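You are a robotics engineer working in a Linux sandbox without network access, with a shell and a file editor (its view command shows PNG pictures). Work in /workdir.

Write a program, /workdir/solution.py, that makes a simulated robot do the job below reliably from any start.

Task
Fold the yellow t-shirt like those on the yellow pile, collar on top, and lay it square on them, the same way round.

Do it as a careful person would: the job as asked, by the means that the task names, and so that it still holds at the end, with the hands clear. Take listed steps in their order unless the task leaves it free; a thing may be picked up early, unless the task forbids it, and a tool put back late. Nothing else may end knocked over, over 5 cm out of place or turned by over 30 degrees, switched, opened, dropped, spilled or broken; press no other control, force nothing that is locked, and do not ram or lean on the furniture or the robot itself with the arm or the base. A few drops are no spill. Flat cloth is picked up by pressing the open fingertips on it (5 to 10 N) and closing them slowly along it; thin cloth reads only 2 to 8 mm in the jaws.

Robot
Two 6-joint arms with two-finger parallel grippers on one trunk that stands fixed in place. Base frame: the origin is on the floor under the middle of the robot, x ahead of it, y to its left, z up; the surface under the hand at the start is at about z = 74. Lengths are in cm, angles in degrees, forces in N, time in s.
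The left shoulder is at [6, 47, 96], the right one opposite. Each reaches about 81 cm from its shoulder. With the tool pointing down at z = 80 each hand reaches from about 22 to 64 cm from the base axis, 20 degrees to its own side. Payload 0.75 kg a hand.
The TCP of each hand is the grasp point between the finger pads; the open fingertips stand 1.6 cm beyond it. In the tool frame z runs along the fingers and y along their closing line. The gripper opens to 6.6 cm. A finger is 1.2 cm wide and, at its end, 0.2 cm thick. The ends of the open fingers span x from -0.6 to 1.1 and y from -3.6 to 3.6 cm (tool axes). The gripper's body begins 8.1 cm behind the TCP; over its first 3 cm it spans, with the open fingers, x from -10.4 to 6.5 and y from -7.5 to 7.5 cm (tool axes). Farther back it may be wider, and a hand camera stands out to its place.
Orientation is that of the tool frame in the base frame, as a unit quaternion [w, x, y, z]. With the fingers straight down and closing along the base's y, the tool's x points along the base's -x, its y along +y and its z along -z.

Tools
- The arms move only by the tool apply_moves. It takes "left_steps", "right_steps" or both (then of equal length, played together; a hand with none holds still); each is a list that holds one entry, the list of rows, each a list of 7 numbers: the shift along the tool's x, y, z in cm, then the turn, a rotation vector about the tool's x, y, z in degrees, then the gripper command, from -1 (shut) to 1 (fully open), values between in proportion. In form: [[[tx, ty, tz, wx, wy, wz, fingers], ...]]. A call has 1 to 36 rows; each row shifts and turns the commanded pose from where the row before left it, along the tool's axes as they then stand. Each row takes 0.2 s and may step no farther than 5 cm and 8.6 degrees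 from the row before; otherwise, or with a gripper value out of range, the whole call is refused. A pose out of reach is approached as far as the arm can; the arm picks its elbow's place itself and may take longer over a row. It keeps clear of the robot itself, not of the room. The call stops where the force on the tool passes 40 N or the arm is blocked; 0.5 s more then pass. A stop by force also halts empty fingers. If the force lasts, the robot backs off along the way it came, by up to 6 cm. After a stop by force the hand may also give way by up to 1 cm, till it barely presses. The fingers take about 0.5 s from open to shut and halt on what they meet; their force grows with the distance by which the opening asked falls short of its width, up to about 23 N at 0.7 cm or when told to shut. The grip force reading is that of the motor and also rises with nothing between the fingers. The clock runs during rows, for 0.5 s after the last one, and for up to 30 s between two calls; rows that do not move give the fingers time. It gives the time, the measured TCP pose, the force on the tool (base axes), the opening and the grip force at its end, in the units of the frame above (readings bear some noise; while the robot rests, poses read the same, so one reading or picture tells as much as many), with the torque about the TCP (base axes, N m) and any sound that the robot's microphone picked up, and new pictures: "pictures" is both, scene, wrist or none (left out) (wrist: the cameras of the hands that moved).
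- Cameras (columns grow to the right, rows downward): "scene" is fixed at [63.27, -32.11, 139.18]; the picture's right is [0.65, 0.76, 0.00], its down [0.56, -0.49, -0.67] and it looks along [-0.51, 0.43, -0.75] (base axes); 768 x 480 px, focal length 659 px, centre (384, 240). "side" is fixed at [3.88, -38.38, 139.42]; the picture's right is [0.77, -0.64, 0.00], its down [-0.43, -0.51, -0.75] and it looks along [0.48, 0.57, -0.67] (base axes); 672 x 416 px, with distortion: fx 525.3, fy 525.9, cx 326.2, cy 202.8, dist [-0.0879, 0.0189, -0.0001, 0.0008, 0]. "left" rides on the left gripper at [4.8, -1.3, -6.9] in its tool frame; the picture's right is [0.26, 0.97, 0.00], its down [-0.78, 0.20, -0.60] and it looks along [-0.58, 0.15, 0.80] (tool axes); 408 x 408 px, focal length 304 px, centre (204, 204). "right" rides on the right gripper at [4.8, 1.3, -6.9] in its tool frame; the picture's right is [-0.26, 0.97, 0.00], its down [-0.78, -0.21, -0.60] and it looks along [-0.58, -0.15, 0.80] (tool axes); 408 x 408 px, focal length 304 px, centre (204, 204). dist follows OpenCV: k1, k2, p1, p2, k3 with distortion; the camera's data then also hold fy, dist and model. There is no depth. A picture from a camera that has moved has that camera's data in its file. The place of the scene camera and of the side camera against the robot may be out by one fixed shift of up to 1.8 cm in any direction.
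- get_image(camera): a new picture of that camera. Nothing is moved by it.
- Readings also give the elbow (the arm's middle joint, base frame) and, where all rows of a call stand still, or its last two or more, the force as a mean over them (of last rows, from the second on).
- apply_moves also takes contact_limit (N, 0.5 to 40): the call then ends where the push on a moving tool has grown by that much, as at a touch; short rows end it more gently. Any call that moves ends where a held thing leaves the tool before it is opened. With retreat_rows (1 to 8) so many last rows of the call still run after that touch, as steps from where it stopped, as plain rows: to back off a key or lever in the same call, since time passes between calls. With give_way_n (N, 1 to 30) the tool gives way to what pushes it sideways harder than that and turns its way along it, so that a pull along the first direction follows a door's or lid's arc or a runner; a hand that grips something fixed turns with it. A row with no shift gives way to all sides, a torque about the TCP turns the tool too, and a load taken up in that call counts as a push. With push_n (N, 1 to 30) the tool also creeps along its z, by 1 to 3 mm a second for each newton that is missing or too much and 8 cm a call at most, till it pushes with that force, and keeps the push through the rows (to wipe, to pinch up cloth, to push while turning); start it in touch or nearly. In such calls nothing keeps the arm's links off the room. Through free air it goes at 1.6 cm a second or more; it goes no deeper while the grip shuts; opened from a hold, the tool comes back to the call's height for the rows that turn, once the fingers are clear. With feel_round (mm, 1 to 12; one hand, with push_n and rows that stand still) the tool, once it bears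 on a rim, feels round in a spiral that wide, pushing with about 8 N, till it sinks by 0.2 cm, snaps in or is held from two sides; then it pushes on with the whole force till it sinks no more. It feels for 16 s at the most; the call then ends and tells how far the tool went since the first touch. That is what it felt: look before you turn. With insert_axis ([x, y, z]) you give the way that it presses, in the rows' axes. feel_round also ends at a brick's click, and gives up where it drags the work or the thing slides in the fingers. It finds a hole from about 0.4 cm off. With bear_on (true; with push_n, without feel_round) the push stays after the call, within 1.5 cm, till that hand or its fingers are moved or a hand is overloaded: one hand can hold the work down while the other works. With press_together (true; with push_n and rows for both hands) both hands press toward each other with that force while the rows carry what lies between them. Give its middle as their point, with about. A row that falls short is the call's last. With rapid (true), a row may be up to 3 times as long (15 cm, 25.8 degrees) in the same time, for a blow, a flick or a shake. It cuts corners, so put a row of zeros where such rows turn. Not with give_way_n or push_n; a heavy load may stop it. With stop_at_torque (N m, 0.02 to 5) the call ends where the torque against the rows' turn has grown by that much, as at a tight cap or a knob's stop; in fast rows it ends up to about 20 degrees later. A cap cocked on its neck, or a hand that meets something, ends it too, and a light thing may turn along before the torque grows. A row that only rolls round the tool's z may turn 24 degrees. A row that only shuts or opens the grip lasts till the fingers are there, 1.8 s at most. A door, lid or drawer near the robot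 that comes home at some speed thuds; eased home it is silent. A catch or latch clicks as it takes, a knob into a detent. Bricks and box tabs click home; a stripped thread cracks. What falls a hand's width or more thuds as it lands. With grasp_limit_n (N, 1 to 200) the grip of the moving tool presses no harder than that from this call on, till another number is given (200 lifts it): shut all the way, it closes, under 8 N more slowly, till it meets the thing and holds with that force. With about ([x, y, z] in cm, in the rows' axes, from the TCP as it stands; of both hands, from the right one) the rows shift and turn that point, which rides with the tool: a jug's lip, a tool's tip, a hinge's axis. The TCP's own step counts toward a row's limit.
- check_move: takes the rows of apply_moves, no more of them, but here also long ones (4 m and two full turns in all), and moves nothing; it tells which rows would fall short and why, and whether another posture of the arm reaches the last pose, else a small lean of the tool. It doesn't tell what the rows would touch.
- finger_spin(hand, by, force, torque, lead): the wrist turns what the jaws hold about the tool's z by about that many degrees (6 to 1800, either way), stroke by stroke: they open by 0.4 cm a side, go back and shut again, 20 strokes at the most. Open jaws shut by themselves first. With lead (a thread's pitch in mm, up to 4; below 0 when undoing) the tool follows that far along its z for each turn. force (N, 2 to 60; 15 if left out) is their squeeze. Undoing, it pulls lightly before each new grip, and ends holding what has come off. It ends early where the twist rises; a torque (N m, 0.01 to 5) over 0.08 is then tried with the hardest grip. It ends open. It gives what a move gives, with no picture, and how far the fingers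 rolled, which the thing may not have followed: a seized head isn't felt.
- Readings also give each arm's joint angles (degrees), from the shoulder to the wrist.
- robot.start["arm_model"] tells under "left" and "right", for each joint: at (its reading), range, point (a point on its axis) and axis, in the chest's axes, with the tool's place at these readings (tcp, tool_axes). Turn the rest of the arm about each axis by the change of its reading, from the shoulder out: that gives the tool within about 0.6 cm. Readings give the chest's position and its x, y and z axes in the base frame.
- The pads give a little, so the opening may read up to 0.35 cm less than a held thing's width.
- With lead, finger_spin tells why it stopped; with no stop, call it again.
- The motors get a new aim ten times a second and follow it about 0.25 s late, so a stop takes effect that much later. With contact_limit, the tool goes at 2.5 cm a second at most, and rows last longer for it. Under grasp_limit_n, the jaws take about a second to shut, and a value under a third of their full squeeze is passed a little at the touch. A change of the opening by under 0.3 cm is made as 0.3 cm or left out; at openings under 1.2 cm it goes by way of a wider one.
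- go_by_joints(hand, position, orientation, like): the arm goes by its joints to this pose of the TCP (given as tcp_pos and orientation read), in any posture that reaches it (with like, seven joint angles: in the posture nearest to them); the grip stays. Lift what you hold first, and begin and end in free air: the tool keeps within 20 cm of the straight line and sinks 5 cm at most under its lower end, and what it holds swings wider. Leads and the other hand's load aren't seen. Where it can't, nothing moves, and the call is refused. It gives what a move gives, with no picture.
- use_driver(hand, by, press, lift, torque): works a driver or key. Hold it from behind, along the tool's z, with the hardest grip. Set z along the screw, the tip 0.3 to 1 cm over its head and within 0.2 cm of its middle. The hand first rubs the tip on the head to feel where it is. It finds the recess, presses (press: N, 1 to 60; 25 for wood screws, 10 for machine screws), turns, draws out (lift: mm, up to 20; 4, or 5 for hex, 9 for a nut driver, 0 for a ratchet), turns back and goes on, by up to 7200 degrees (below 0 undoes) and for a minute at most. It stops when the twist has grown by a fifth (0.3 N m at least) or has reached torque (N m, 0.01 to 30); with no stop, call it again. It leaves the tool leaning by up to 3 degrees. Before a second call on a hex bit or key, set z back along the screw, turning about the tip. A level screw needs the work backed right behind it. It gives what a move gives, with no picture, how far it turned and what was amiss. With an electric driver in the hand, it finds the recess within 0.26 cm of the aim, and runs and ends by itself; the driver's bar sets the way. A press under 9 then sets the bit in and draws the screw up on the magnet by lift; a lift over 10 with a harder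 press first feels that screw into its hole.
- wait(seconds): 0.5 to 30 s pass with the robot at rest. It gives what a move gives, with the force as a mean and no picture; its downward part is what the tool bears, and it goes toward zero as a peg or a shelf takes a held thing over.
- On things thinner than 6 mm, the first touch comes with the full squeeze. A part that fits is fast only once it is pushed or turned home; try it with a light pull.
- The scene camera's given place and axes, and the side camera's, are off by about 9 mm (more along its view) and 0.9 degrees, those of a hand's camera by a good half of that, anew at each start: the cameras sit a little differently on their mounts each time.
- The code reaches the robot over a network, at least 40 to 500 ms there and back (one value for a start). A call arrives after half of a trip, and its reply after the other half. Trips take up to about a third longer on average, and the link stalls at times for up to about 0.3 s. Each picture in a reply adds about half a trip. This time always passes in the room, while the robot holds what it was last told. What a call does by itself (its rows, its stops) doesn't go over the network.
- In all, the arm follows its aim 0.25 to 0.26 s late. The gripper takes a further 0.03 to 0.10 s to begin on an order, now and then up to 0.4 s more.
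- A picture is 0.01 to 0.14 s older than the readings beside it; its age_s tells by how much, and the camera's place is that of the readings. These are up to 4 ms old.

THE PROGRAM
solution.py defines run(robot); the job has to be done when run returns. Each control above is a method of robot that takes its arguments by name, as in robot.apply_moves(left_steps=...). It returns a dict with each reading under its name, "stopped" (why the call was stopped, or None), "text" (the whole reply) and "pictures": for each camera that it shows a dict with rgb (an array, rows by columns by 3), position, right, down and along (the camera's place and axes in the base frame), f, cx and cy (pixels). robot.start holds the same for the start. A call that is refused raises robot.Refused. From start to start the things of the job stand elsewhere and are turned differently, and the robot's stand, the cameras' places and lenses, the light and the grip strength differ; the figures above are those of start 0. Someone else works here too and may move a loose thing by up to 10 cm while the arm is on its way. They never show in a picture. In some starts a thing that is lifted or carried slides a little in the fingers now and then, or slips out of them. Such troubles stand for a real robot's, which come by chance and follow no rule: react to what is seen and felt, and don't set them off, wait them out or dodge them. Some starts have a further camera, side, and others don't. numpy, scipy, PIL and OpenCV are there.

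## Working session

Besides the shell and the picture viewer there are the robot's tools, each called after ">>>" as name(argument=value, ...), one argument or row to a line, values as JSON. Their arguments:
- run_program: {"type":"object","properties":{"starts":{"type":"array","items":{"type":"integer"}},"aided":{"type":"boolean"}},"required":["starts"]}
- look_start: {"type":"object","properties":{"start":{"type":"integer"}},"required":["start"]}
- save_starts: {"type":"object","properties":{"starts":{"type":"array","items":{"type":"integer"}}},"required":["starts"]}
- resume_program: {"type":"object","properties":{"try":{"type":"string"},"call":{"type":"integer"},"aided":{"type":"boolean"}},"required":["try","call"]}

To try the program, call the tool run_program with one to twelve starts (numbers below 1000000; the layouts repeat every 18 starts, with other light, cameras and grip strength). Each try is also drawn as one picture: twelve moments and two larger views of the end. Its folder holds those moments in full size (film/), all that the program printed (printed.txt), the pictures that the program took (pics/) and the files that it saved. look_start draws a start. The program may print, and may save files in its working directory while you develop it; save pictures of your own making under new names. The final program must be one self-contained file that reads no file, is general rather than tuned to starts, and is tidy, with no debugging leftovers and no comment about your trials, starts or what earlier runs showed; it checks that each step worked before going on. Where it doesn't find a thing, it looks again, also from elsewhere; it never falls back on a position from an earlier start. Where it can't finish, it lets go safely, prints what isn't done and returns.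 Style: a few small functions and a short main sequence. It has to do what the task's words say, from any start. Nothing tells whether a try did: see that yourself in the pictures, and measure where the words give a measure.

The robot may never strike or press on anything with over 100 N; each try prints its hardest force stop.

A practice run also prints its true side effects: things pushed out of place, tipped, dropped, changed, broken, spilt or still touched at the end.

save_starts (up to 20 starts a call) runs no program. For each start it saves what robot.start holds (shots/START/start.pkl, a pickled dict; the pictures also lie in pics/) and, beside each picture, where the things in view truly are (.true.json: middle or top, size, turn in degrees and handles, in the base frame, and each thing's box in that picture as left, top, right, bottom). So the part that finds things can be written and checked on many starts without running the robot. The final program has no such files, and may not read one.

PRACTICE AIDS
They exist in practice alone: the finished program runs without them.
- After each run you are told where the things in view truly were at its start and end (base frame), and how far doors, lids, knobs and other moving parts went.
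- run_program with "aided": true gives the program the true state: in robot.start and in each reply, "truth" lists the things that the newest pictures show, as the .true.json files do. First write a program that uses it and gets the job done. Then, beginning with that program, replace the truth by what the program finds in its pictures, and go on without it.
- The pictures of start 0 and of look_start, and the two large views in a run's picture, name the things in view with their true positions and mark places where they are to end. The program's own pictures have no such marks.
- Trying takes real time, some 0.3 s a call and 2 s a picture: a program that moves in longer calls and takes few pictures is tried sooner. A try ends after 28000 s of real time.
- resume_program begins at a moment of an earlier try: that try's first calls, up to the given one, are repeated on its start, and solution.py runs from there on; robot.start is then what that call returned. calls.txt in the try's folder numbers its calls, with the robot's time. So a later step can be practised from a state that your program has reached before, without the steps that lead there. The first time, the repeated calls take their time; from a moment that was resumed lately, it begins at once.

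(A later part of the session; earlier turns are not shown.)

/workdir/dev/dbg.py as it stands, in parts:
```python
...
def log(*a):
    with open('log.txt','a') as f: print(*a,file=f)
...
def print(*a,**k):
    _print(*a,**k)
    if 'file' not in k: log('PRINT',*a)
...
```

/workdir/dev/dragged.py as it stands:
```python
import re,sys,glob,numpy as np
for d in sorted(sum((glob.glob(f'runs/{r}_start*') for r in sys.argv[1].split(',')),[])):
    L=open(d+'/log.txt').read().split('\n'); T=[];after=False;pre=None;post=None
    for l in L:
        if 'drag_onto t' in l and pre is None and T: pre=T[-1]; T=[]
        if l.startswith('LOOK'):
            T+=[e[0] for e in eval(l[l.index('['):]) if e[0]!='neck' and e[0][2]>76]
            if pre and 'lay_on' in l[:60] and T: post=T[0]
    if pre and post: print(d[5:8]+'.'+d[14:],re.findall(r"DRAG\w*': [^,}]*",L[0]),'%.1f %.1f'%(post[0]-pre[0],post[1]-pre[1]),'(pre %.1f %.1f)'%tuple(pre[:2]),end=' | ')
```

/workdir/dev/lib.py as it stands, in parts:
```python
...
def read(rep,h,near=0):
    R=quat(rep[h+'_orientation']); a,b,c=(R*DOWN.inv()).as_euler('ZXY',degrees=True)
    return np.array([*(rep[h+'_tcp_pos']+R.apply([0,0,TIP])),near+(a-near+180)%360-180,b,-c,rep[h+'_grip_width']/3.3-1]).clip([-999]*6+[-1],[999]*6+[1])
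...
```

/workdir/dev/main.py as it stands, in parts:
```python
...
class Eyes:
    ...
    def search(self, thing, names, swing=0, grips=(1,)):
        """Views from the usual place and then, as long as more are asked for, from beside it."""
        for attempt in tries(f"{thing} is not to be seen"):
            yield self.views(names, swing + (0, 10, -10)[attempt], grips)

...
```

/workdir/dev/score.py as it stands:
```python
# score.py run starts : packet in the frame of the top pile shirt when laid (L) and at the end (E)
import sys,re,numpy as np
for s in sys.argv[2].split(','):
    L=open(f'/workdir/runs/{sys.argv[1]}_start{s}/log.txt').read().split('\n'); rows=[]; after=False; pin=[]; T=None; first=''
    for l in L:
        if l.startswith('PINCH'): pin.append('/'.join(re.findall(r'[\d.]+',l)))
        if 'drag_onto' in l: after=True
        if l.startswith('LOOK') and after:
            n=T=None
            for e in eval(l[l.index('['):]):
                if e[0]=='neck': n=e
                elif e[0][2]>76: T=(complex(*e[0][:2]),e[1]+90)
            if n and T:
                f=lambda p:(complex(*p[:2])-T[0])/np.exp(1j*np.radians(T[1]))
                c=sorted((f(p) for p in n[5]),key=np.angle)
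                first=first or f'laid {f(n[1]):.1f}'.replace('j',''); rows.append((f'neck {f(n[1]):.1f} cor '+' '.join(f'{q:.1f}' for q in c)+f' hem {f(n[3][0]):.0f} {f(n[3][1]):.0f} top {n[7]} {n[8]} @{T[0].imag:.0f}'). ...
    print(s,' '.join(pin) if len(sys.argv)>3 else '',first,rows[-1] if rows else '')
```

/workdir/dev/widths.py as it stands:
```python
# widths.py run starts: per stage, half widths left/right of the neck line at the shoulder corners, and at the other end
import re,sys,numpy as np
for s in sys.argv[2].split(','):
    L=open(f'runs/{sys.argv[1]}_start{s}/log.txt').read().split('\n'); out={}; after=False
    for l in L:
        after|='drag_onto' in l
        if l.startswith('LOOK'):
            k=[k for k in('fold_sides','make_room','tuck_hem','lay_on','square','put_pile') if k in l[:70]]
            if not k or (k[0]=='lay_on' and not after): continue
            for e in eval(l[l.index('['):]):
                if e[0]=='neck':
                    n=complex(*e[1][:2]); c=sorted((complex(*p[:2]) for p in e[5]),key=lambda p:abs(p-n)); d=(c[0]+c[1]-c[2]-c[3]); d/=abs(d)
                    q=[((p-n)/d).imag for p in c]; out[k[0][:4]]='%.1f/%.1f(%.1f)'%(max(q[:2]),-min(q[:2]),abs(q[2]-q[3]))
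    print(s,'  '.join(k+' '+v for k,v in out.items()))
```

```bash
cd /workdir; cat > dev/rides2.py <<'E'
# rides2.py runs : per push: hand, radial share, lean, settle z/F, end z/F
import sys,re,glob,numpy as np
R=[]
for run in sys.argv[1].split(','):
  for f in sorted(glob.glob(f'/workdir/runs/{run}_start*/log.txt')):
    L=open(f).read().split('\n')
    for i,l in enumerate(L):
        if not l.startswith('PUSH'): continue
        rows=[]
        for k in L[i+1:]:
            if k.startswith(('LOOK','PRINT')): break
            m=re.search(r'slide/push_pile t=\d+ ([lr]) \[([^\]]*)\] off \[([^\]]*)\] F \[([^\]]*)\]',k)
            if m: rows.append((m[1],*[np.array(x.split(),float) for x in m.groups()[1:]],'ERR' in k,'put_' in k))
        if len(rows)<2: continue
        h,p0,o0,F0,_,back=rows[0]; _,p1,o1,F1,e,_=rows[1]
        a=complex(*(p0+o0)[:2]); b=complex(*p1[:2]); S=6+(47j if h=='l' else -47j)
        R.append((f.split('/')[3][2:].replace('_start','.'),h,back,abs(b-S)-abs(a-S),abs(b-a),abs(a-S),p0[5],p0[2]+o0[2],F0[2],p1[2]+o1[2],F1[2],e))
for h in 'lr':
  for back in (False,True):
    for lo,hi in((-40,-4),(-4,4),(4,40)):
        Q=np.array([r[3:11] for r in R if r[1]==h and r[2]==back and lo<=r[3]<hi and not r[-1]])
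        if len(Q): print(h,'back' if back else 'out ',f'dr {lo}..{hi} n={len(Q)} z0 {np.percentile(Q[:,4],[0,50,100]).round(1)} F0 {np.percentile(Q[:,5],[0,50,100]).round()} z1-z0 {np.percentile(Q[:,6]-Q[:,4],[0,25,50,75,90,100]).round(1)} F1 {np.percentile(Q[:,7],[0,50,100]).round()}')
for r in R:
    if r[-1] or r[9]-r[7]>.6: print(*[round(x,1) if isinstance(x,float) else x for x in r])
E
python3 dev/rides2.py 024,025
```

```text
Traceback (most recent call last):
  File "/workdir/dev/rides2.py", line 16, in <module>
    a=complex(*(p0+o0)[:2]); b=complex(*p1[:2]); S=6+(47j if h=='l' else -47j)
                ~~^~~
ValueError: operands could not be broadcast together with shapes (7,) (6,) 
```

```bash
cd /workdir; sed -i 's/a=complex(\*(p0+o0)\[:2\])/a=complex(*(p0[:2]+o0[:2]))/' dev/rides2.py; python3 dev/rides2.py 024,025
```

```text
l out  dr 4..40 n=2 z0 [74.4 74.6 74.7] F0 [6. 6. 6.] z1-z0 [0.  0.1 0.1 0.2 0.3 0.3] F1 [1. 2. 2.]
l back dr -4..4 n=1 z0 [74.7 74.7 74.7] F0 [1. 1. 1.] z1-z0 [-0.4 -0.4 -0.4 -0.4 -0.4 -0.4] F1 [8. 8. 8.]
l back dr 4..40 n=22 z0 [74.  74.3 74.8] F0 [-1.  6. 16.] z1-z0 [-0.1  0.1  0.2  0.3  0.8  2. ] F1 [0. 2. 3.]
r out  dr -40..-4 n=22 z0 [74.  74.2 74.3] F0 [ 1.  9. 13.] z1-z0 [-0.1  0.   0.1  0.3  0.4  0.6] F1 [-2.  0.  2.]
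r out  dr -4..4 n=21 z0 [74.  74.2 76.8] F0 [ 1. 11. 18.] z1-z0 [-1.4  0.   0.1  0.3  0.4  0.7] F1 [-1.  2.  8.]
r out  dr 4..40 n=42 z0 [73.9 74.3 75.1] F0 [ 1. 12. 20.] z1-z0 [-0.4  0.1  0.3  0.6  0.7  0.8] F1 [0. 2. 7.]
r back dr -40..-4 n=30 z0 [73.9 74.2 74.6] F0 [ 3.  8. 16.] z1-z0 [0.1 0.1 0.2 0.3 0.4 0.6] F1 [-3. -1.  3.]
r back dr -4..4 n=27 z0 [74.1 74.5 76.5] F0 [ 2.  6. 14.] z1-z0 [-1.6  0.   0.   0.2  0.3  0.4] F1 [-2.  2. 14.]
r back dr 4..40 n=5 z0 [74.2 74.7 74.8] F0 [ 1.  2. 11.] z1-z0 [-0.4 -0.1  0.3  0.9  1.   1.1] F1 [0. 2. 4.]
4.12 r False 5.0 27.1 35.0 14.8 74.3 14.1 75.0 1.0 False
4.14 r False 5.4 26.1 31.2 6.1 74.0 12.7 74.7 2.8 False
4.15 r False 11.9 20.7 33.7 15.9 74.4 15.6 75.2 1.9 False
4.17 l True 18.5 21.0 38.6 16.9 74.5 4.6 74.7 1.1 True
5.18 r False 9.0 24.3 26.5 13.1 74.3 1.9 74.2 -0.4 True
5.18 r False 8.9 11.3 36.3 15.6 74.3 13.3 75.1 0.9 False
5.18 l True 14.1 16.1 45.6 15.4 74.1 9.5 75.0 1.9 False
5.19 r False 9.0 15.5 34.9 4.2 74.0 14.4 74.8 4.6 False
5.22 r True 12.1 12.1 27.6 16.5 74.7 2.0 75.8 1.6 False
5.23 r False 3.2 22.0 35.2 14.6 74.3 12.9 75.0 1.8 False
5.23 r False 8.3 14.2 35.1 15.6 74.4 11.3 75.1 1.8 False
5.25 l True 16.5 18.5 42.6 16.5 74.3 12.3 75.5 2.8 False
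5.28 r False 6.4 24.1 33.9 3.8 74.1 11.9 74.9 2.7 False
5.29 r True 9.2 9.2 29.9 17.0 74.7 0.8 75.6 1.1 False
5.33 l True 18.6 20.9 41.4 16.7 74.3 13.4 76.3 2.1 False
5.35 r False 10.6 25.1 30.6 5.0 74.1 10.0 74.1 -0.7 True
5.35 r False 4.0 20.4 34.5 13.6 74.3 14.0 75.0 2.2 False
```

```bash
cd /workdir; cat dev/corners.py | head -30; python3 dev/corners.py 025 19,22,23,24,25,27,29,33 | cut -c1-250
```

```text
# material corners (hem -v, hem +v, sleeve +v, sleeve -v) in the neck frame after the 2nd fold / turn / shove / tuck
import re,sys,numpy as np
for s in sys.argv[2].split(','):
    L=open(f'runs/{sys.argv[1]}_start{s}/log.txt').read().split('\n'); out={}
    for l in L:
        if l.startswith('LOOK'):
            k=[k for k in('fold_sides','collar_away','make_room','tuck_hem') if k in l[:70]]
            if not k: continue
            for e in eval(l[l.index('['):]):
                if e[0]=='neck':
                    n=complex(*e[1][:2]); c=sorted((complex(*p[:2]) for p in e[5]),key=lambda p:abs(p-n)); d=-(c[0]+c[1]-c[2]-c[3]); d/=abs(d); m=(c[0]+c[1])/2; n=m+d*((n-m)/d).real
                    out[k[0][:4]]=' '.join('%.0f,%.0f^%.1f'%(((complex(*p[:2])-n)/d).real,((complex(*p[:2])-n)/d).imag,p[2]-74) for p in e[3][:4 if k[0][0]=='f' else 2])+(' top %.1f'%(e[7]-74) if k[0][0]=='f' else '')
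    print(s,' | '.join(k+' '+v for k,v in out.items()))
19 fold 43,-2^0.2 42,3^0.1 8,-5^0.5 13,1^1.7 top 2.7 | coll 43,-3^0.2 42,3^0.1 | make 42,-3^0.2 41,3^0.1 | tuck 24,-3^0.2 26,4^0.6
22 fold 41,-1^0.1 43,3^0.1 9,-3^0.5 6,-0^0.1 top 2.6 | coll 41,-2^0.2 42,4^0.2 | make 40,-2^0.2 42,4^0.2 | tuck 24,-4^0.2 24,5^0.3
23 fold 42,-3^0.2 43,5^0.2 9,-4^0.5 8,5^0.1 top 2.2 | coll 42,-2^0.2 42,5^0.2 | make 41,-3^0.2 42,5^0.2 | tuck 23,-4^0.4 23,6^0.3
24 fold 43,-2^0.2 42,4^0.2 9,-3^0.5 12,1^1.6 top 2.7 | coll 44,-2^0.2 41,5^0.1 | make 43,-3^0.2 40,4^0.2 | tuck 23,-4^0.2 24,5^0.4
25 fold 43,-5^0.2 42,4^0.1 8,-4^0.5 11,1^1.6 top 2.6 | coll 43,-6^0.2 41,5^0.1 | make 42,-6^0.2 41,5^0.2 | tuck 23,-8^0.3 23,7^0.2
27 fold 43,-3^0.2 42,3^0.1 8,-4^0.5 10,5^0.1 top 2.4 | coll 43,-4^0.2 42,4^0.1 | make 42,-4^0.2 41,4^0.2 | tuck 23,-6^0.2 23,5^0.3
29 fold 43,-2^0.2 42,3^0.1 8,-4^0.5 10,7^0.1 top 2.6 | coll 43,-3^0.2 42,4^0.2 | make 42,-3^0.2 41,4^0.2 | tuck 24,-3^0.1 23,5^0.5
33 fold 43,-3^0.2 42,2^0.2 8,-2^0.5 10,5^0.1 top 2.5 | coll 43,-3^0.2 41,2^0.1 | make 41,-3^0.2 40,2^0.1 | tuck 24,-4^0.2 25,5^0.2
```

```bash
cd /workdir; python3 dev/widths.py 022 8,4,16,10,11,12,17,2,14,15,5,6 | sed 's/make [^ ]*  //; s/fold [^ ]*  //; s/  squa.*//; s/  put_.*//' | cut -c1-90 | paste - - -; python3 dev/dragged.py 022 | cut -c1-900; python3 dev/score.py 022 10,11,12,14,15,5,6; python3 dev/pick.py 022 10,11,12,2,14,15,5,6 laid 1900
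```

```text
8 tuck 8.0/9.7(16.4)  lay_ 8.4/10.7(18.5)	4 tuck 7.8/8.6(16.5)  lay_ 10.8/9.6(17.4)	16 tuck 7.1/8.4(20.6)  lay_ 10.3/8.5(16.8)
10 tuck 7.6/9.6(17.5)  lay_ 8.7/9.8(17.0)	11 tuck 7.7/8.7(21.1)  lay_ 8.4/6.4(16.5)	12 tuck 9.4/6.3(14.0)  lay_ 11.4/6.5(17.3)
17 tuck 7.6/9.6(13.3)  lay_ 8.4/9.5(17.5)	2 tuck 8.4/7.7(17.2)  lay_ 9.9/7.4(17.7)	14 tuck 5.3/7.9(14.0)  lay_ 8.9/7.6(17.2)
15 tuck 8.3/8.6(16.4)  lay_ 8.7/8.5(17.4)	5 tuck 7.5/8.5(15.9)  lay_ 9.4/8.8(16.7)	6 tuck 7.8/7.7(17.2)  lay_ 9.1/8.5(17.5)
022.10 ["DRAG_H': 7"] -3.0 10.1 (pre 32.0 -10.3) | 022.12 ["DRAG_H': 7"] -2.0 -0.4 (pre 33.0 -2.9) | 022.14 ["DRAG_H': 4.5"] -2.6 -0.9 (pre 31.9 -1.3) | 022.16 [] -1.1 0.0 (pre 31.0 -1.6) | 022.17 ["DRAG_H': 7"] -2.6 16.3 (pre 31.5 -15.9) | 022.2 ["DRAG_H': 7"] -3.4 -0.4 (pre 32.3 -1.0) | 022.4 [] -0.2 0.0 (pre 32.0 1.1) | 022.5 ["DRAG_H': 4.5"] -3.2 7.4 (pre 32.1 -7.0) | 022.6 ["DRAG_H': 4.5"] -3.0 -0.5 (pre 31.9 -0.7) | 022.8 [] -1.1 5.8 (pre 33.1 -5.2) | 
10  laid 11.7+2.1 neck 11.9+1.6 cor -9.3-6.6 10.8-8.2 11.4+9.5 -8.5+9.5 hem 3+4 2-7 top 82.9 0.27 @-46
11   
12  laid 12.0-3.1 neck 12.1-3.4 cor -10.2-9.4 11.9-9.9 11.6+7.9 -9.3+7.9 hem 8+2 7-3 top 82.1 0.28 @-40
14  laid 12.1+0.2 neck 12.1+0.0 cor -8.8-6.9 12.3-7.6 11.9+9.6 -7.0+10.2 hem 5+4 7-2 top 82.9 0.25 @-40
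15   
5  laid 12.5+0.3 neck 12.6+0.2 cor -7.3-8.1 12.2-8.5 12.4+9.3 -7.1+8.4 hem -0+2 -1-7 top 82.7 0.25 @-45
6  laid 11.8+1.1 neck 12.0+1.0 cor -7.4-7.6 10.9-7.7 11.3+10.0 -6.3+9.2 hem 1+4 2-6 top 82.7 0.24 @-9
```

```bash
cd /workdir; wc dev/main.py; sed -n 1,330p dev/main.py
```

```text
  966  5753 46270 dev/main.py
"""Fold the yellow t-shirt and lay it on the yellow pile.

Points and directions on the table are complex numbers, x + iy. A hand's pose is an array:
fingertip x, y, z, then yaw, tilt (along the closing line), lean (across it) and grip command.
"""
import re
from contextlib import contextmanager, suppress

import cv2
import numpy as np
from scipy.ndimage import map_coordinates
from scipy.optimize import least_squares
from scipy.spatial.transform import Rotation as Rot
from scipy.stats import theilslopes

HANDS = ("left", "right")
SIDE = {"left": 1, "right": -1}
SHOULDER = {"left": 6 + 47j, "right": 6 - 47j}
X, Y, Z, YAW, TILT, LEAN, GRIP = range(7)
DOWN = Rot.from_euler("y", 180, degrees=True)
TIP, WRIST = 1.6, 21.6  # the fingertip beyond the TCP and the wrist behind the fingertip
SHOULDER_Z, LINK, REACH = 96, 30.3, 58.5  # the wrist keeps within REACH of the shoulder
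TABLE = 74.0
PILE_TOP, PILE_LENGTH, PILE_WIDTH = 78.2, 22.9, 18.9
LOOK = {"left": (28, 24, 115, -92, 11, -8, 1), "right": (28, -24, 115, 92, -11, -8, 1),
        "pile": (29, -44, 116, 92, -11, -14, 1)}
CELL = 0.25
GRID = np.arange(10, 92, CELL)[None, :] + 1j * np.arange(-78, 46, CELL)[:, None]


class Trouble(Exception):
    """A step did not work."""


def tries(failure, count=3):
    """A few goes at a step, which is to leave the loop once it has worked."""
    yield from range(count)
    raise Trouble(failure)


def unit(degrees):
    return np.exp(1j * np.radians(degrees))


def angle(direction):
    return np.angle(direction, deg=True)


# ---------------------------------------------------------------- moving

def pose(at, z, yaw, tilt=0, lean=0, grip=1):
    return np.array([at.real, at.imag, z, yaw, tilt, lean, grip], float)


def change(p, by=0j, **values):
    q = p + [by.real, by.imag, 0, 0, 0, 0, 0]
    for name, value in values.items():
        q[("x", "y", "z", "yaw", "tilt", "lean", "grip").index(name)] = value
    return q


def rotation(p):
    return Rot.from_euler("ZXY", [p[YAW], p[TILT], -p[LEAN]], degrees=True) * DOWN


def posed(tip, turn, like):
    """The pose with this fingertip and rotation; its grip and its whole turns of yaw are those of another."""
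    yaw, tilt, lean = (turn * DOWN.inv()).as_euler("ZXY", degrees=True)
    return np.array([*tip, like[YAW] + (yaw - like[YAW] + 180) % 360 - 180, tilt, -lean, like[GRIP]])


def behind(p, distance):
    return p[:3] - rotation(p).apply([0, 0, distance])


def wrist(hand, p):
    """The wrist's place, from the shoulder."""
    return behind(p, WRIST) - [SHOULDER[hand].real, SHOULDER[hand].imag, SHOULDER_Z]


def stretch(hand, p):
    """How far the arm has to reach for a pose; a low wrist, which strains the shoulder, counts as farther."""
    place = wrist(hand, p)
    return np.linalg.norm(place) + max(0, -place[Z] - 1) * 0.5


def wrist_axes(hand, p):
    """The axes of the arm's last three joints."""
    place, tool = wrist(hand, p), rotation(p).apply([0, 0, 1])
    below = np.cross(place, np.cross(place, [0, 0, 1]))
    forearm = place / 2 + below / np.linalg.norm(below) * np.sqrt(max(0, LINK ** 2 - place @ place / 4))
    axes = np.array([forearm, np.cross(forearm, tool), tool])
    return axes / np.linalg.norm(axes, axis=1, keepdims=True)


def within_reach(hand, p, reach=REACH):
    """The pose, leaning by no more than the arm needs to get there."""
    for slant in (2, -2):
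        while reach < stretch(hand, p) > stretch(hand, q := change(p, lean=np.clip(p[LEAN] + slant, -44, 44))):
            p = q
    return p


def eased(hand, p):
    """The pose, with the wrist drawn toward the shoulder if the arm is too short for it."""
    way = unit(angle(wrist(hand, p) @ [1, 1j, 0]) - p[YAW])
    slant = np.array([0, 0, 0, 0, way.imag, way.real, 0])
    while REACH + 0.8 < stretch(hand, p) > stretch(hand, p + slant):
        p = p + slant
    return p


def in_rows(starts, ways, step, grip_step):
    """The hands' ways in equally many rows, none of them too long."""
    path = {hand: [starts[hand]] for hand in ways}
    for goals in zip(*ways.values()):
        gaps = [goal - path[hand][-1] for hand, goal in zip(ways, goals)]
        count = max(max(np.linalg.norm(g[:3]) / step, np.linalg.norm(g[3:6]) / 6.5, abs(g[GRIP]) / grip_step, 1)
                    for g in gaps)
        for hand, goal in zip(ways, goals):
            path[hand] += list(np.linspace(path[hand][-1], goal, int(np.ceil(count - 1e-6)) + 1)[1:])
    return {hand: poses[1:] for hand, poses in path.items()}


def row(p, q):
    """The robot's row from one pose to the next."""
    back = rotation(p).inv()
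    return [*back.apply(behind(q, TIP) - behind(p, TIP)).tolist(),
            *(back * rotation(q)).as_rotvec(degrees=True).tolist(), float(np.clip(q[GRIP], -1, 1))]


def easy_yaw(hand, yaw):
    """Of the two yaws with this closing line, the one that is easier on the wrist."""
    easy = -55 * SIDE[hand]
    return easy + (yaw - easy + 90) % 180 - 90


class Arms:
    """Moves the hands through poses and keeps track of where they are commanded to be."""

    def __init__(self, robot):
        self.robot, self.reply = robot, robot.start
        self.aim = {hand: self.reading(hand, pose(0j, 0, 0)) for hand in HANDS}
        self.wrist_offsets = {hand: np.zeros(3) for hand in HANDS}
        self.holding = {}

    def reading(self, hand, like):
        turn = Rot.from_quat(np.roll(self.reply[hand + "_orientation"], -1))
        return posed(self.reply[hand + "_tcp_pos"] + turn.apply([0, 0, TIP]), turn, like)

    def width(self, hand):
        return self.reply[hand + "_grip_width"]

    def trued(self, hand, p):
        """The pose to ask for so that the hand truly stands as wanted, though its wrist joints read wrong."""
        error = Rot.from_rotvec(self.wrist_offsets[hand] @ wrist_axes(hand, p), degrees=True)
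        return posed(p[:3], error.inv() * rotation(p), p)

    def go(self, ways, step=4.0, grip_step=0.7, hold=0, **options):
        """Take each hand through its list of poses, all in step, and hold for some rows."""
        path = in_rows(self.aim, ways, step, grip_step)
        if "push_n" not in options:
            path = {hand: [eased(hand, p) for p in poses] for hand, poses in path.items()}
        path = {hand: poses + poses[-1:] * hold for hand, poses in path.items()}
        for _ in tries("an arm cannot follow its way", 8):
            path = in_rows(self.aim, path, step, grip_step)
            done = self.send({hand: poses[:36] for hand, poses in path.items()}, options)
            path = {hand: poses[done:] for hand, poses in path.items()}
            if not any(path.values()):
                return

    def send(self, path, options):
        """One call of the robot. Gives the number of rows that are done with."""
        steps = {hand + "_steps": [[row(p, q) for p, q in zip([self.aim[hand]] + poses, poses)]]
                 for hand, poses in path.items()}
        try:
            self.reply = self.robot.apply_moves(**steps, **options)
        except self.robot.Refused as refusal:
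            raise Trouble(refusal) from None
        short = re.search(r"hand out of reach.*?row (\d+).*?short by ([\d.]+) cm", self.reply["text"])
        for hand, poses in path.items():
            astray = self.reply["stopped"] or short or "push_n" in options
            last = poses[min(int(short[1]), len(poses)) - 1] if short else poses[-1]
            self.aim[hand] = self.reading(hand, last) if astray else last
        if self.reply["stopped"] or short and float(short[2]) > 2:
            raise Trouble(self.reply["stopped"] or "a pose is out of reach")
        return int(short[1]) if short else 36

    def follow(self, ways, **options):
        self.go({hand: [self.trued(hand, p) for p in way] for hand, way in ways.items()}, **options)

    def rise(self, hands=HANDS, z=88):
        self.go({hand: [change(self.aim[hand], z=max(z, self.aim[hand][Z]))] for hand in hands})

    def hover(self, spots, height=12):
        """Come down from above to just over the spots."""
        self.follow({hand: [change(p, z=p[Z] + height), change(p, z=p[Z] + 4)] for hand, p in spots.items()})
        self.follow({hand: [change(p, z=p[Z] + 0.6)] for hand, p in spots.items()}, step=1.2, hold=1)

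    def shut_on(self, hands, press):
        """Press down and shut the fingers. Cloth that shifts between them ends a call early."""
        self.go({hand: [self.aim[hand]] for hand in hands}, hold=5, push_n=press)
        for _ in range(4):
            with suppress(Trouble):
                return self.go({hand: [self.aim[hand]] * 2 + [change(self.aim[hand], grip=-1)] for hand in hands},
                               grip_step=0.2, hold=1, push_n=press)
            for hand in hands:
                self.aim[hand][GRIP] = self.width(hand) / 3.3 - 1.1

    def pinch(self, spots, press):
        """Press the open fingertips on the cloth and close them along it, till each hand holds front and back.

        A hand that gets too little tries again, farther in from the edge. Gives the spots that are held.
        """
        spots = {hand: within_reach(hand, p, REACH - 2 + stretch(hand, p) - stretch(hand, self.trued(hand, p)))
                 for hand, p in spots.items()}
        inward = unit(angle((spots["right"] - spots["left"])[:2] @ [1, 1j]))
        self.hover(spots)
        self.holding = spots
        self.shut_on(spots, press)
        for tilt in (0, 2.5, -2.5):
            if not (weak := [hand for hand in HANDS if not TWO_LAYERS <= self.width(hand) < 1.5]):
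                break
            self.go({hand: [change(self.aim[hand], z=self.aim[hand][Z] + z, grip=grip) for z, grip in ((1.3, -1), (2.6, -0.2))]
                     for hand in weak})
            spots.update({hand: change(spots[hand], 0.6 * SIDE[hand] * inward, lean=spots[hand][LEAN] + 2) for hand in weak})
            self.hover({hand: change(spots[hand], tilt=spots[hand][TILT] + tilt, grip=spots[hand][GRIP] + 0.3)
                        for hand in weak}, 4)
            self.shut_on(weak, press + 2)
        if min(map(self.width, HANDS)) < 0.1:
            raise Trouble("a hand gets no hold of the cloth")
        return spots

    def release(self, ways):
        self.follow(ways, step=2.5)
        self.holding = {}

    def let_go(self):
        """Put down what the hands hold where they took it up, and take them clear."""
        with suppress(Trouble):
            if self.holding:
                self.follow({hand: [change(p, z=p[Z] + 1.5, grip=-1)] for hand, p in self.holding.items()}, step=2)
        self.holding = {}
        with suppress(Trouble):
            self.go({hand: [change(self.aim[hand], grip=max(0, self.aim[hand][GRIP]))] for hand in HANDS})
        with suppress(Trouble):
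            self.rise()

    @contextmanager
    def guard(self):
        """If a move goes wrong, let go, so that the step can look at what came of it."""
        try:
            yield
        except Trouble as trouble:
            print("A move was cut short:", trouble)
            self.let_go()


# ---------------------------------------------------------------- seeing


def grow(mask, cells):
    return cv2.dilate(mask.astype(np.uint8), cv2.getStructuringElement(cv2.MORPH_ELLIPSE, (2 * cells + 1,) * 2)) > 0


def sample(image, at):
    return map_coordinates(image, [at.imag, at.real], float, order=1, mode="nearest")


def distance_field(mask):
    """Distance to the mask's edge in cells, below zero inside."""
    inside = mask.astype(np.uint8)
    field = cv2.distanceTransform(1 - inside, cv2.DIST_L2, 5) - cv2.distanceTransform(inside, cv2.DIST_L2, 5)
    return cv2.GaussianBlur(field - 0.5 * np.sign(field), (0, 0), 1)


def on_grid(image, at):
    return sample(image, (at - GRID[0, 0]) / CELL)


def contours(mask, least):
    found = cv2.findContours(mask.astype(np.uint8), cv2.RETR_EXTERNAL, cv2.CHAIN_APPROX_NONE)[0]
    return [c for c in found if cv2.contourArea(c) > least]


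def filled(shape, outlines):
    return cv2.drawContours(np.zeros(shape, np.uint8), outlines, -1, 1, -1) > 0


class View:
    """One picture of a hand's camera: where it shows yellow cloth, and where the fingers hide the table."""

    def __init__(self, picture, error):
        self.picture, self.error = picture, error
        self.centre = picture["cx"] + 1j * picture["cy"] - (0.5 + 0.5j)
        self.rgb = cv2.GaussianBlur(picture["rgb"].astype(np.float32), (0, 0), 0.8)
        r, g, b = self.rgb.transpose(2, 0, 1)
        tone = (np.minimum(r, g) - b) / (np.minimum(r, g) + 6) * (g > 0.55 * r) * (g < 1.15 * r)
        level, light = (np.median(a[tone > 0.5]) if (tone > 0.5).any() else 1 for a in (tone, r))
        light = max(light, 0.8 * np.percentile(r, 85))
        self.hue = g / (r + 6)
        yellow = (tone > 0.6 * level) & (r > 0.2 * light)
        dark = (self.rgb.max(2) < 0.42 * light) & ~yellow
        labels = cv2.connectedComponents(cv2.morphologyEx(dark.astype(np.uint8), cv2.MORPH_OPEN, np.ones((5, 5))))[1]
        self.hidden = grow(np.isin(labels, np.r_[labels[:, 0], labels[:, -1], labels[-1]]) & (labels > 0), 4)
        self.hidden |= np.pad(np.zeros(np.subtract(r.shape, 6), bool), 3, constant_values=True)
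        self.blobs = contours(~grow(~grow(yellow, 2), 2), 500)
        self.yellow = filled(r.shape, self.blobs)

    def camera(self):
        axes = [self.picture[name] for name in ("right", "down", "along")]
        return self.picture["position"] + self.error[:3], Rot.from_rotvec(self.error[3:], degrees=True).apply(axes)

    def pixel(self, at, z):
        place, axes = self.camera()
        q = (np.stack([at.real, at.imag, np.full(at.shape, z)], -1) - place) @ axes.T
        return self.centre + self.picture["f"] * (q[..., 0] + 1j * q[..., 1]) / np.maximum(q[..., 2], 1)

    def point(self, pixel, z):
        place, axes = self.camera()
        q = (pixel - self.centre) / self.picture["f"]
        ray = np.c_[q.real, q.imag, np.ones(len(q))] @ axes
        return (place + ray * ((z - place[2]) / np.minimum(ray[:, 2:], -0.05)))[:, :2] @ [1, 1j]


def swung(error, degrees):
    """A camera's errors of place and direction, once its arm has swung about the shoulder."""
    return Rot.from_euler("z", degrees, degrees=True).apply(error.reshape(2, 3)).ravel()
```

```bash
cd /workdir; sed -n 330,660p dev/main.py
```

```text
def calibrate(views, z=TABLE + 0.3):
    """Correct the cameras until they agree on the outline of the flat shirt. Gives what is left, in pixels."""
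    if not all(view.blobs for view in views):
        return np.inf
    blobs = [max(view.blobs, key=cv2.contourArea) for view in views]
    fields = [distance_field(filled(view.yellow.shape, [blob])) for view, blob in zip(views, blobs)]
    edges = []
    for view, blob, field in zip(views, blobs, fields):
        edge = blob[::2, 0] @ [1, 1j]
        edge = edge[sample(view.hidden, edge) == 0]
        normal = sample(np.gradient(field, axis=1), edge) + 1j * sample(np.gradient(field, axis=0), edge)
        edges.append(edge - normal * sample(field, edge))
    pairs = [(a, b) for a in range(len(views)) for b in range(len(views)) if a != b]

    def across(errors, images):
        for view, error in zip(views, errors.reshape(-1, 6)):
            view.error = error
        return np.concatenate([sample(images[b], views[b].pixel(views[a].point(edges[a], z), z)) for a, b in pairs])

    def misfit(errors, seen, soft):
        gaps = across(errors, fields)[seen] / soft
        return np.r_[0.5 * gaps / np.hypot(1, gaps / 3), errors / np.tile([0.5, 0.5, 0.5, 3, 3, 3], len(views))]

    errors = np.zeros(6 * len(views))
    for soft in (20, 10, 10, 5, 2, 1, 1):
        seen = across(errors, [view.hidden for view in views]) == 0
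        errors = least_squares(misfit, errors, args=(seen, soft), max_nfev=20).x
    return np.percentile(abs(across(errors, fields)[seen]), 80)


class Shape:
    """A patch of yellow cloth as seen from above: its cells, and the points of its edge that are in plain sight."""

    def __init__(self, outline, seen):
        self.mask = filled(GRID.shape, [outline])
        self.cells = GRID[self.mask]
        columns, rows = outline[:, 0].T
        self.edge = GRID[rows, columns][~grow(~seen, 2)[rows, columns]]
        self.area, self.middle = len(self.cells) * CELL ** 2, self.cells.mean()
        self.field = distance_field(self.mask) * CELL

    def outside(self, at):
        return on_grid(self.field, at) + CELL / 2

    def breadth(self, direction):
        return np.ptp(np.percentile((self.cells / direction).imag, (0.3, 99.7)))


def from_above(views, heights):
    """The cells that are yellow in every view that shows them, at each of these heights, and those shown at all."""
    yellow, seen = np.ones(GRID.shape, bool), np.zeros(GRID.shape, bool)
    for view in views:
        for z in heights:
            pixel = view.pixel(GRID, z)
            shown = sample(view.hidden, pixel) == 0
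            yellow &= ~shown | (sample(view.yellow, pixel) > 0.5)
            seen |= shown
    return yellow & seen, seen


def shapes(views, heights):
    yellow, seen = from_above(views, heights)
    return [Shape(outline, seen) for outline in contours(grow(~grow(~yellow, 2), 2), 120 / CELL ** 2)]


class Frame:
    """A place and a direction on the table, or arrays of them."""

    def __init__(self, origin, direction):
        self.origin, self.direction = origin, direction

    def __getitem__(self, index):
        return Frame(*(a[index] for a in np.broadcast_arrays(self.origin, self.direction)))

    def near(self, other, distance, degrees):
        return abs(self.origin - other.origin) < distance and abs(angle(self.direction / other.direction)) < degrees

    def world(self, local):
        return self.origin + self.direction * local

    def local(self, world):
        return (world - self.origin) / self.direction

    def fitted(self, points, outside, keep=lambda local: slice(None)):
        """The frame nearby in which the kept points lie on the edge of a model."""
        frame = self
        for soft in (3, 1, 0.4):
            local = frame.local(points)[keep(frame.local(points))]
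            pivot = local.mean()

            def moved(x):
                return Frame(frame.world(pivot + x[0] + 1j * x[1] - pivot * unit(x[2])), frame.direction * unit(x[2]))

            frame = moved(least_squares(lambda x: outside(moved(x).local(frame.world(local))), np.zeros(3),
                                        loss="cauchy", f_scale=soft, max_nfev=30).x)
        local = frame.local(points)
        frame.misfit = np.percentile(abs(outside(local[keep(local)])), 80)
        return frame


class Pattern:
    """The flat shirt in its own frame: from the middle of the neck, real toward the hem."""

    def __init__(self, shape):
        def lopsided(x):
            axis = Frame(shape.middle + 1j * unit(x[0]) * x[1], unit(x[0]))
            return shape.outside(axis.world(axis.local(shape.edge).conj()))

        turn = min(range(0, 180, 3), key=lambda a: abs(lopsided((a, 0))).mean())
        turn, shift = least_squares(lopsided, (turn, 0.1), diff_step=1e-3, loss="cauchy", f_scale=0.5).x
        axis = Frame(shape.middle + 1j * unit(turn) * shift, unit(turn))
        local = axis.local(shape.cells)
        if local.real[abs(local.imag).argmax()] > 0:
            axis, local = Frame(axis.origin, -axis.direction), -local
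        top = local.real[abs(local.imag) < 1].min()
        self.shape, self.frame = shape, Frame(axis.world(top), axis.direction)
        self.length = local.real[abs(local.imag) < 5].max() - top
        self.shoulder = local.real[abs(abs(local.imag) - PILE_WIDTH / 2) < 0.5].min() - top
        self.half_span = abs(local.imag).max()

    def outside(self, local):
        return np.minimum(*(self.shape.outside(self.frame.world(p)) for p in (local, local.conj())))

    def locate(self, shape):
        """The frame of the flat shirt."""
        frames = [Frame(shape.middle - self.frame.local(self.shape.middle) * d, d) for d in unit(np.arange(0, 360, 5))]
        rough = min(frames, key=lambda frame: abs(self.outside(frame.local(shape.edge))).mean())
        return rough.fitted(shape.edge, self.outside)

    def locate_by_half(self, shape, frame):
        """The frame of the shirt, found by the half that still lies flat."""
        local = frame.local(shape.cells)
        rough = Frame(frame.world(local.real.max() - self.length + 1j * (local.imag.max() - self.half_span)), frame.direction)
        return rough.fitted(shape.edge, self.outside, lambda local: local.imag > -5)


class Strip:
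    """The shirt with its sides folded under: a frame on its middle line at the neck, real toward the hem."""

    def __init__(self, cells, toward=-1, part=(4, 40)):
        (x, y), size, turn = cv2.minAreaRect(np.c_[cells.real, cells.imag].astype(np.float32))
        direction = unit(turn + 90 * np.argmax(size))
        self.frame = Frame(x + 1j * y, direction * np.copysign(1, (direction / toward).real))
        for _ in range(2):
            local = self.frame.local(cells)
            along = local.real[abs(local.imag) < 1.5]
            self.length = np.ptp(along)
            stations = np.arange(part[0], min(part[1], self.length - 2))
            if len(stations) < 5:
                raise Trouble("the shirt has crumpled")
            sides = np.array([np.percentile(local.imag[abs(local.real - along.min() - u) < 0.5], (0, 100)) for u in stations])
            slope, offset = theilslopes(sides.mean(1), stations, method="joint")[:2]
            self.frame = Frame(self.frame.world(along.min() + 1j * offset), self.frame.direction * unit(angle(1 + 1j * slope)))
            self.width = np.median(np.ptp(sides, axis=1))

    def across(self, u):
        """The frame at this distance from the neck, real toward the neck."""
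        return Frame(self.frame.world(u), -self.frame.direction)


def match_pile(views, guess, top, sweep=45):
    """The frame near a guess in which a box of the pile's size is yellow inside and not outside, and how well."""
    yellow, seen = from_above(views, [TABLE + 1, top - 0.3])
    image = cv2.GaussianBlur(np.where(seen, yellow - 0.5, 0), (0, 0), 1.25 / CELL)
    normal, along = np.repeat([1, 1j, -1, -1j], 9), np.tile(np.linspace(-0.85, 0.85, 9), 4)
    edge = normal * (1 + 1j * along)
    edge = (edge.real * (PILE_LENGTH - 0.7) + 1j * edge.imag * (PILE_WIDTH - 1.2)) / 2  # its rim is rounded
    x, y, turn = (a.reshape(-1, 1) for a in np.meshgrid(*[np.linspace(-1, 1, 15)] * 3))
    for reach, sweep in ((12, sweep), (3, 15), (1, 4)):
        frames = Frame(guess.origin + reach * (x + 1j * y), guess.direction * unit(sweep * turn))
        scores = (on_grid(image, frames.world(edge - 1.5 * normal)) - on_grid(image, frames.world(edge + 1.5 * normal))).mean(1)
        guess = frames[scores.argmax(), 0]
    return guess, scores.max()


def toward_collar(view, pile):
    """The pile's frame with real toward the collar, which is the end away from the print."""
    local = np.arange(-9, 9.1, 0.2)[:, None] + 1j * np.arange(-6, 6.1, 0.2)
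    pixel = view.pixel(pile.world(local), PILE_TOP)
    shown = sample(view.hidden, pixel) == 0
    hue = sample(view.hue, pixel)[shown]
    printed = np.average(local.real[shown], weights=(hue - np.median(hue)) ** 2 + 1e-9)
    return Frame(pile.origin, -pile.direction if printed > 1.5 else pile.direction)


class Eyes:
    """Looks through the hands' cameras from fixed poses, where their errors stay the same."""

    def __init__(self, arms):
        self.arms = arms
        self.errors = {name: np.zeros(6) for name in LOOK}

    def views(self, names, swing=0, grips=(1,)):
        """Views from the named poses, swung about the shoulders. Shut fingers hide another part than open ones."""
        hands = {name: "left" if name == "left" else "right" for name in names}
        spots = {}
        for name, hand in hands.items():
            x, y, z, yaw, tilt, lean, _ = LOOK[name]
            spots[hand] = pose(SHOULDER[hand] + (x + 1j * y - SHOULDER[hand]) * unit(swing), z, yaw + swing, tilt, lean)
        self.arms.rise(spots)
        views = []
        for grip in grips:
            self.arms.go({hand: [change(p, grip=grip)] for hand, p in spots.items()}, hold=3, pictures="wrist")
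            views += [View(self.arms.reply["pictures"][hand], swung(self.errors[name], swing)) for name, hand in hands.items()]
        return views

    def search(self, thing, names, swing=0, grips=(1,)):
        """Views from the usual place and then, as long as more are asked for, from beside it."""
        for attempt in tries(f"{thing} is not to be seen"):
            yield self.views(names, swing + (0, 10, -10)[attempt], grips)

    def first_look(self):
        """Calibrate the cameras and the wrists on the flat shirt, and take its pattern."""
        for attempt in tries("no flat yellow shirt is to be seen"):
            swing = (0, 10, -10)[attempt]
            views = self.views(["pile"], swing) + self.views(HANDS, swing)
            if calibrate(views) < 4 and (found := shapes(views[1:], [TABLE + 0.3])):
                break
        self.errors = {name: swung(view.error, -swing) for name, view in zip(("pile", *HANDS), views)}
        for hand in HANDS:
            axes = wrist_axes(hand, np.array(LOOK[hand], float))
            self.arms.wrist_offsets[hand] = np.linalg.solve(axes.T, self.errors[hand][3:])
        return Pattern(max(found, key=lambda shape: shape.area))

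    def cloth(self, grips=(1,)):
        for views in self.search("the shirt", HANDS, grips=grips):
            if found := [shape for shape in shapes(views, [TABLE + 0.6]) if abs(shape.middle.imag) < 25]:
                return max(found, key=lambda shape: shape.area)

    def first_pile(self):
        for views in self.search("the pile", ["pile"], -10):
            for shape in sorted(shapes(views, [TABLE + 1, PILE_TOP - 0.3]), key=lambda shape: -shape.area):
                pile, score = match_pile(views, Frame(shape.middle, 1), PILE_TOP, 90)
                if score > 0.4 and pile.origin.imag < -20:
                    return toward_collar(views[0], pile)

    def pile(self, guess, top, grips=(1,)):
        """The pile's frame, and the views that show it."""
        swing = np.clip(angle(guess.origin - SHOULDER["right"]) - 18, -18, 0)
        names, swing = (HANDS, 0) if guess.origin.imag > -27 else (["pile"], swing)
        for views in self.search("the pile", names, swing, grips):
            pile, score = match_pile(views, guess, top)
            if score > 0.3:
                return pile, views


# ---------------------------------------------------------------- handling the shirt

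def slide(arms, ways, z):
    """Press the fingertips on the cloth and slide it along the hands' ways."""
    ways = {hand: [change(p, z=z) for p in way] for hand, way in ways.items()}
    arms.hover({hand: change(way[0], z=max(z + 0.6, TABLE + 0.5)) for hand, way in ways.items()})
    arms.follow({hand: way[:1] for hand, way in ways.items()}, step=0.8, hold=1)
    arms.follow({hand: way[1:] for hand, way in ways.items()}, step=2.5, hold=1)
    arms.rise(z=TABLE + 6)


def turn_cloth(arms, shirt, goal, spots, z):
    """Slide the cloth by two of its own points from one frame to another, keeping it taut between them."""
    middle, turn = np.mean(spots), angle(goal.direction / shirt.direction)
    shift = goal.world(middle) - shirt.world(middle)
    frames = [Frame(shirt.world(middle) + shift * t, shirt.direction * unit(turn * t)) for t in np.linspace(0, 1, 13)]
    spread = 1 + np.minimum(1, np.linspace(0, 3, 13)) * PULL / abs(spots[0] - middle)
    tracks = [np.array([f.world((spot - middle) * k) for f, k in zip(frames, spread)]) for spot in spots]
    ways = {}
    for hand, track in zip(HANDS, sorted(tracks, key=lambda track: -track.imag.mean())):
        outward = track - SHOULDER[hand]
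        far = abs(outward).argmax()
        twist = turn * (np.arange(13) - far) / 12
        yaw = easy_yaw(hand, angle(outward[far]) + twist[6]) - twist[6]
        for share in (1, 0.8, 0.6, 0.4, 0.2):
            ways[hand] = [within_reach(hand, pose(at, TABLE + 0.5, yaw + share * a, grip=2 * share - 1))
                          for at, a in zip(track, twist)]
            if max(stretch(hand, p) for p in ways[hand]) < REACH + 0.8:
                break
    slide(arms, ways, z)


PULL, SLIDE_Z, STRIP_Z, SHOVE_Z, SPREAD = 0.35, TABLE - 0.3, TABLE - 0.05, TABLE + 0.3, 1.0
SPOTS, STRIP_SPOTS, HALF, HEM_IN, TURNED_X, NECK_X, SHOVE_U = (5.5 + 8j, 37 - 8.5j), (10 + 0.5j, 36 - 1j), {-1: (7.0, 8.1), 1: (9.9, 8.6)}, 2.4, 69, 80.5, 19.5
LEANS, PINCH_LEANS = {-1: -10, 1: 28}, {-1: -10, 1: 14}
RISE = [(1.8, 6, 9), (5.5, 12.2, 19), (9.5, 16.3, 27)]
FOLD = [(14, 18.5, 32), (14, 18.5, 32), (11, 16, 32), (4, 8, 30), (0.5, 4, 24), (-1.5, 1.3, 14)]
DOCK_X, RIDE, LEAN_OUT, BACK_LEAN, PUSH_STEP, SAG = 31.8, 2, 12, 13, 1.5, 0.6
TUCK_OPENING, INSET, TENSION, HALF_PRESS, TWO_LAYERS = 0.3, 1.6, 0.3, 9, 0.24
TUCK, TUCK_END, DRAG_OPENING, SPLAY, MIDDLE, END, BIAS = 9.5, -0.5, 0, 20, 20.5, -9.3, 0.5
SETTLE, TUCK_LIFT, DRAG = 5, 4.5, [(12, 12.5, -15), (4, 12, -10), (-3, 7, 0)]
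SQUEEZE, SQUEEZE_LEAN = 0.15, 5


def fold_side(arms, pattern, shirt, side):
    """Lift the shirt along a fold line till its side hangs free, and lay it down with the side beneath."""
    outward, along = 1j * side * shirt.direction, shirt.direction
    spots = {}
    for hand, u, v in zip(HANDS, (pattern.shoulder + 3.5, pattern.length - HEM_IN), HALF[side]):
        spots[hand] = pose(shirt.world(u + 1j * side * v), TABLE + 0.3, angle(along * SIDE[hand]), lean=PINCH_LEANS[side], grip=0)

    def ways(points):
        def crest(hand, inward, height, tilt, grip=-1):
            return change(spots[hand], -inward * outward - 0.5 * SIDE[hand] * along, z=TABLE + height,
                          tilt=-side * SIDE[hand] * tilt, lean=LEANS[side], grip=grip)
        return {hand: [crest(hand, *point) for point in points] for hand in HANDS}

    spots = arms.pinch(spots, 7)
    arms.follow(ways(RISE + FOLD), step=2.2, hold=1)
    arms.release(ways([(-1.5, 1.4, 14, -0.3), (-3, 4.3, 9, -0.3), (-1.5, 12, 0, 0)]))


class Crest:
    """Both hands on the strip near its two edges, on a line across it."""

    def __init__(self, arms, width, splay=0):
        self.arms, self.splay = arms, splay
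        self.offsets = {hand: SIDE[hand] * max(6.4, width / 2 - INSET) for hand in HANDS}
        self.lean = 22.5 + 5 * max(0, 7.4 - self.offsets["left"])  # keeps the hands' bodies apart

    def spread(self, by):
        self.offsets = {hand: offset + SIDE[hand] * by for hand, offset in self.offsets.items()}

    def poses(self, frame, forward, z, tilt=0, grip=-1):
        return {hand: within_reach(hand, pose(frame.world(forward + 1j * self.offsets[hand]), z,
                                              angle(frame.direction) - (90 - self.splay) * SIDE[hand], -SIDE[hand] * tilt,
                                              self.lean, grip)) for hand in HANDS}

    def ways(self, frame, floor, points):
        poses = [self.poses(frame, forward, floor + z, *rest) for forward, z, *rest in points]
        return {hand: [both[hand] for both in poses] for hand in HANDS}

    def take(self, frame, opening):
        spots = self.arms.pinch(self.poses(frame, 0, TABLE + 1, 0, opening), HALF_PRESS)
```

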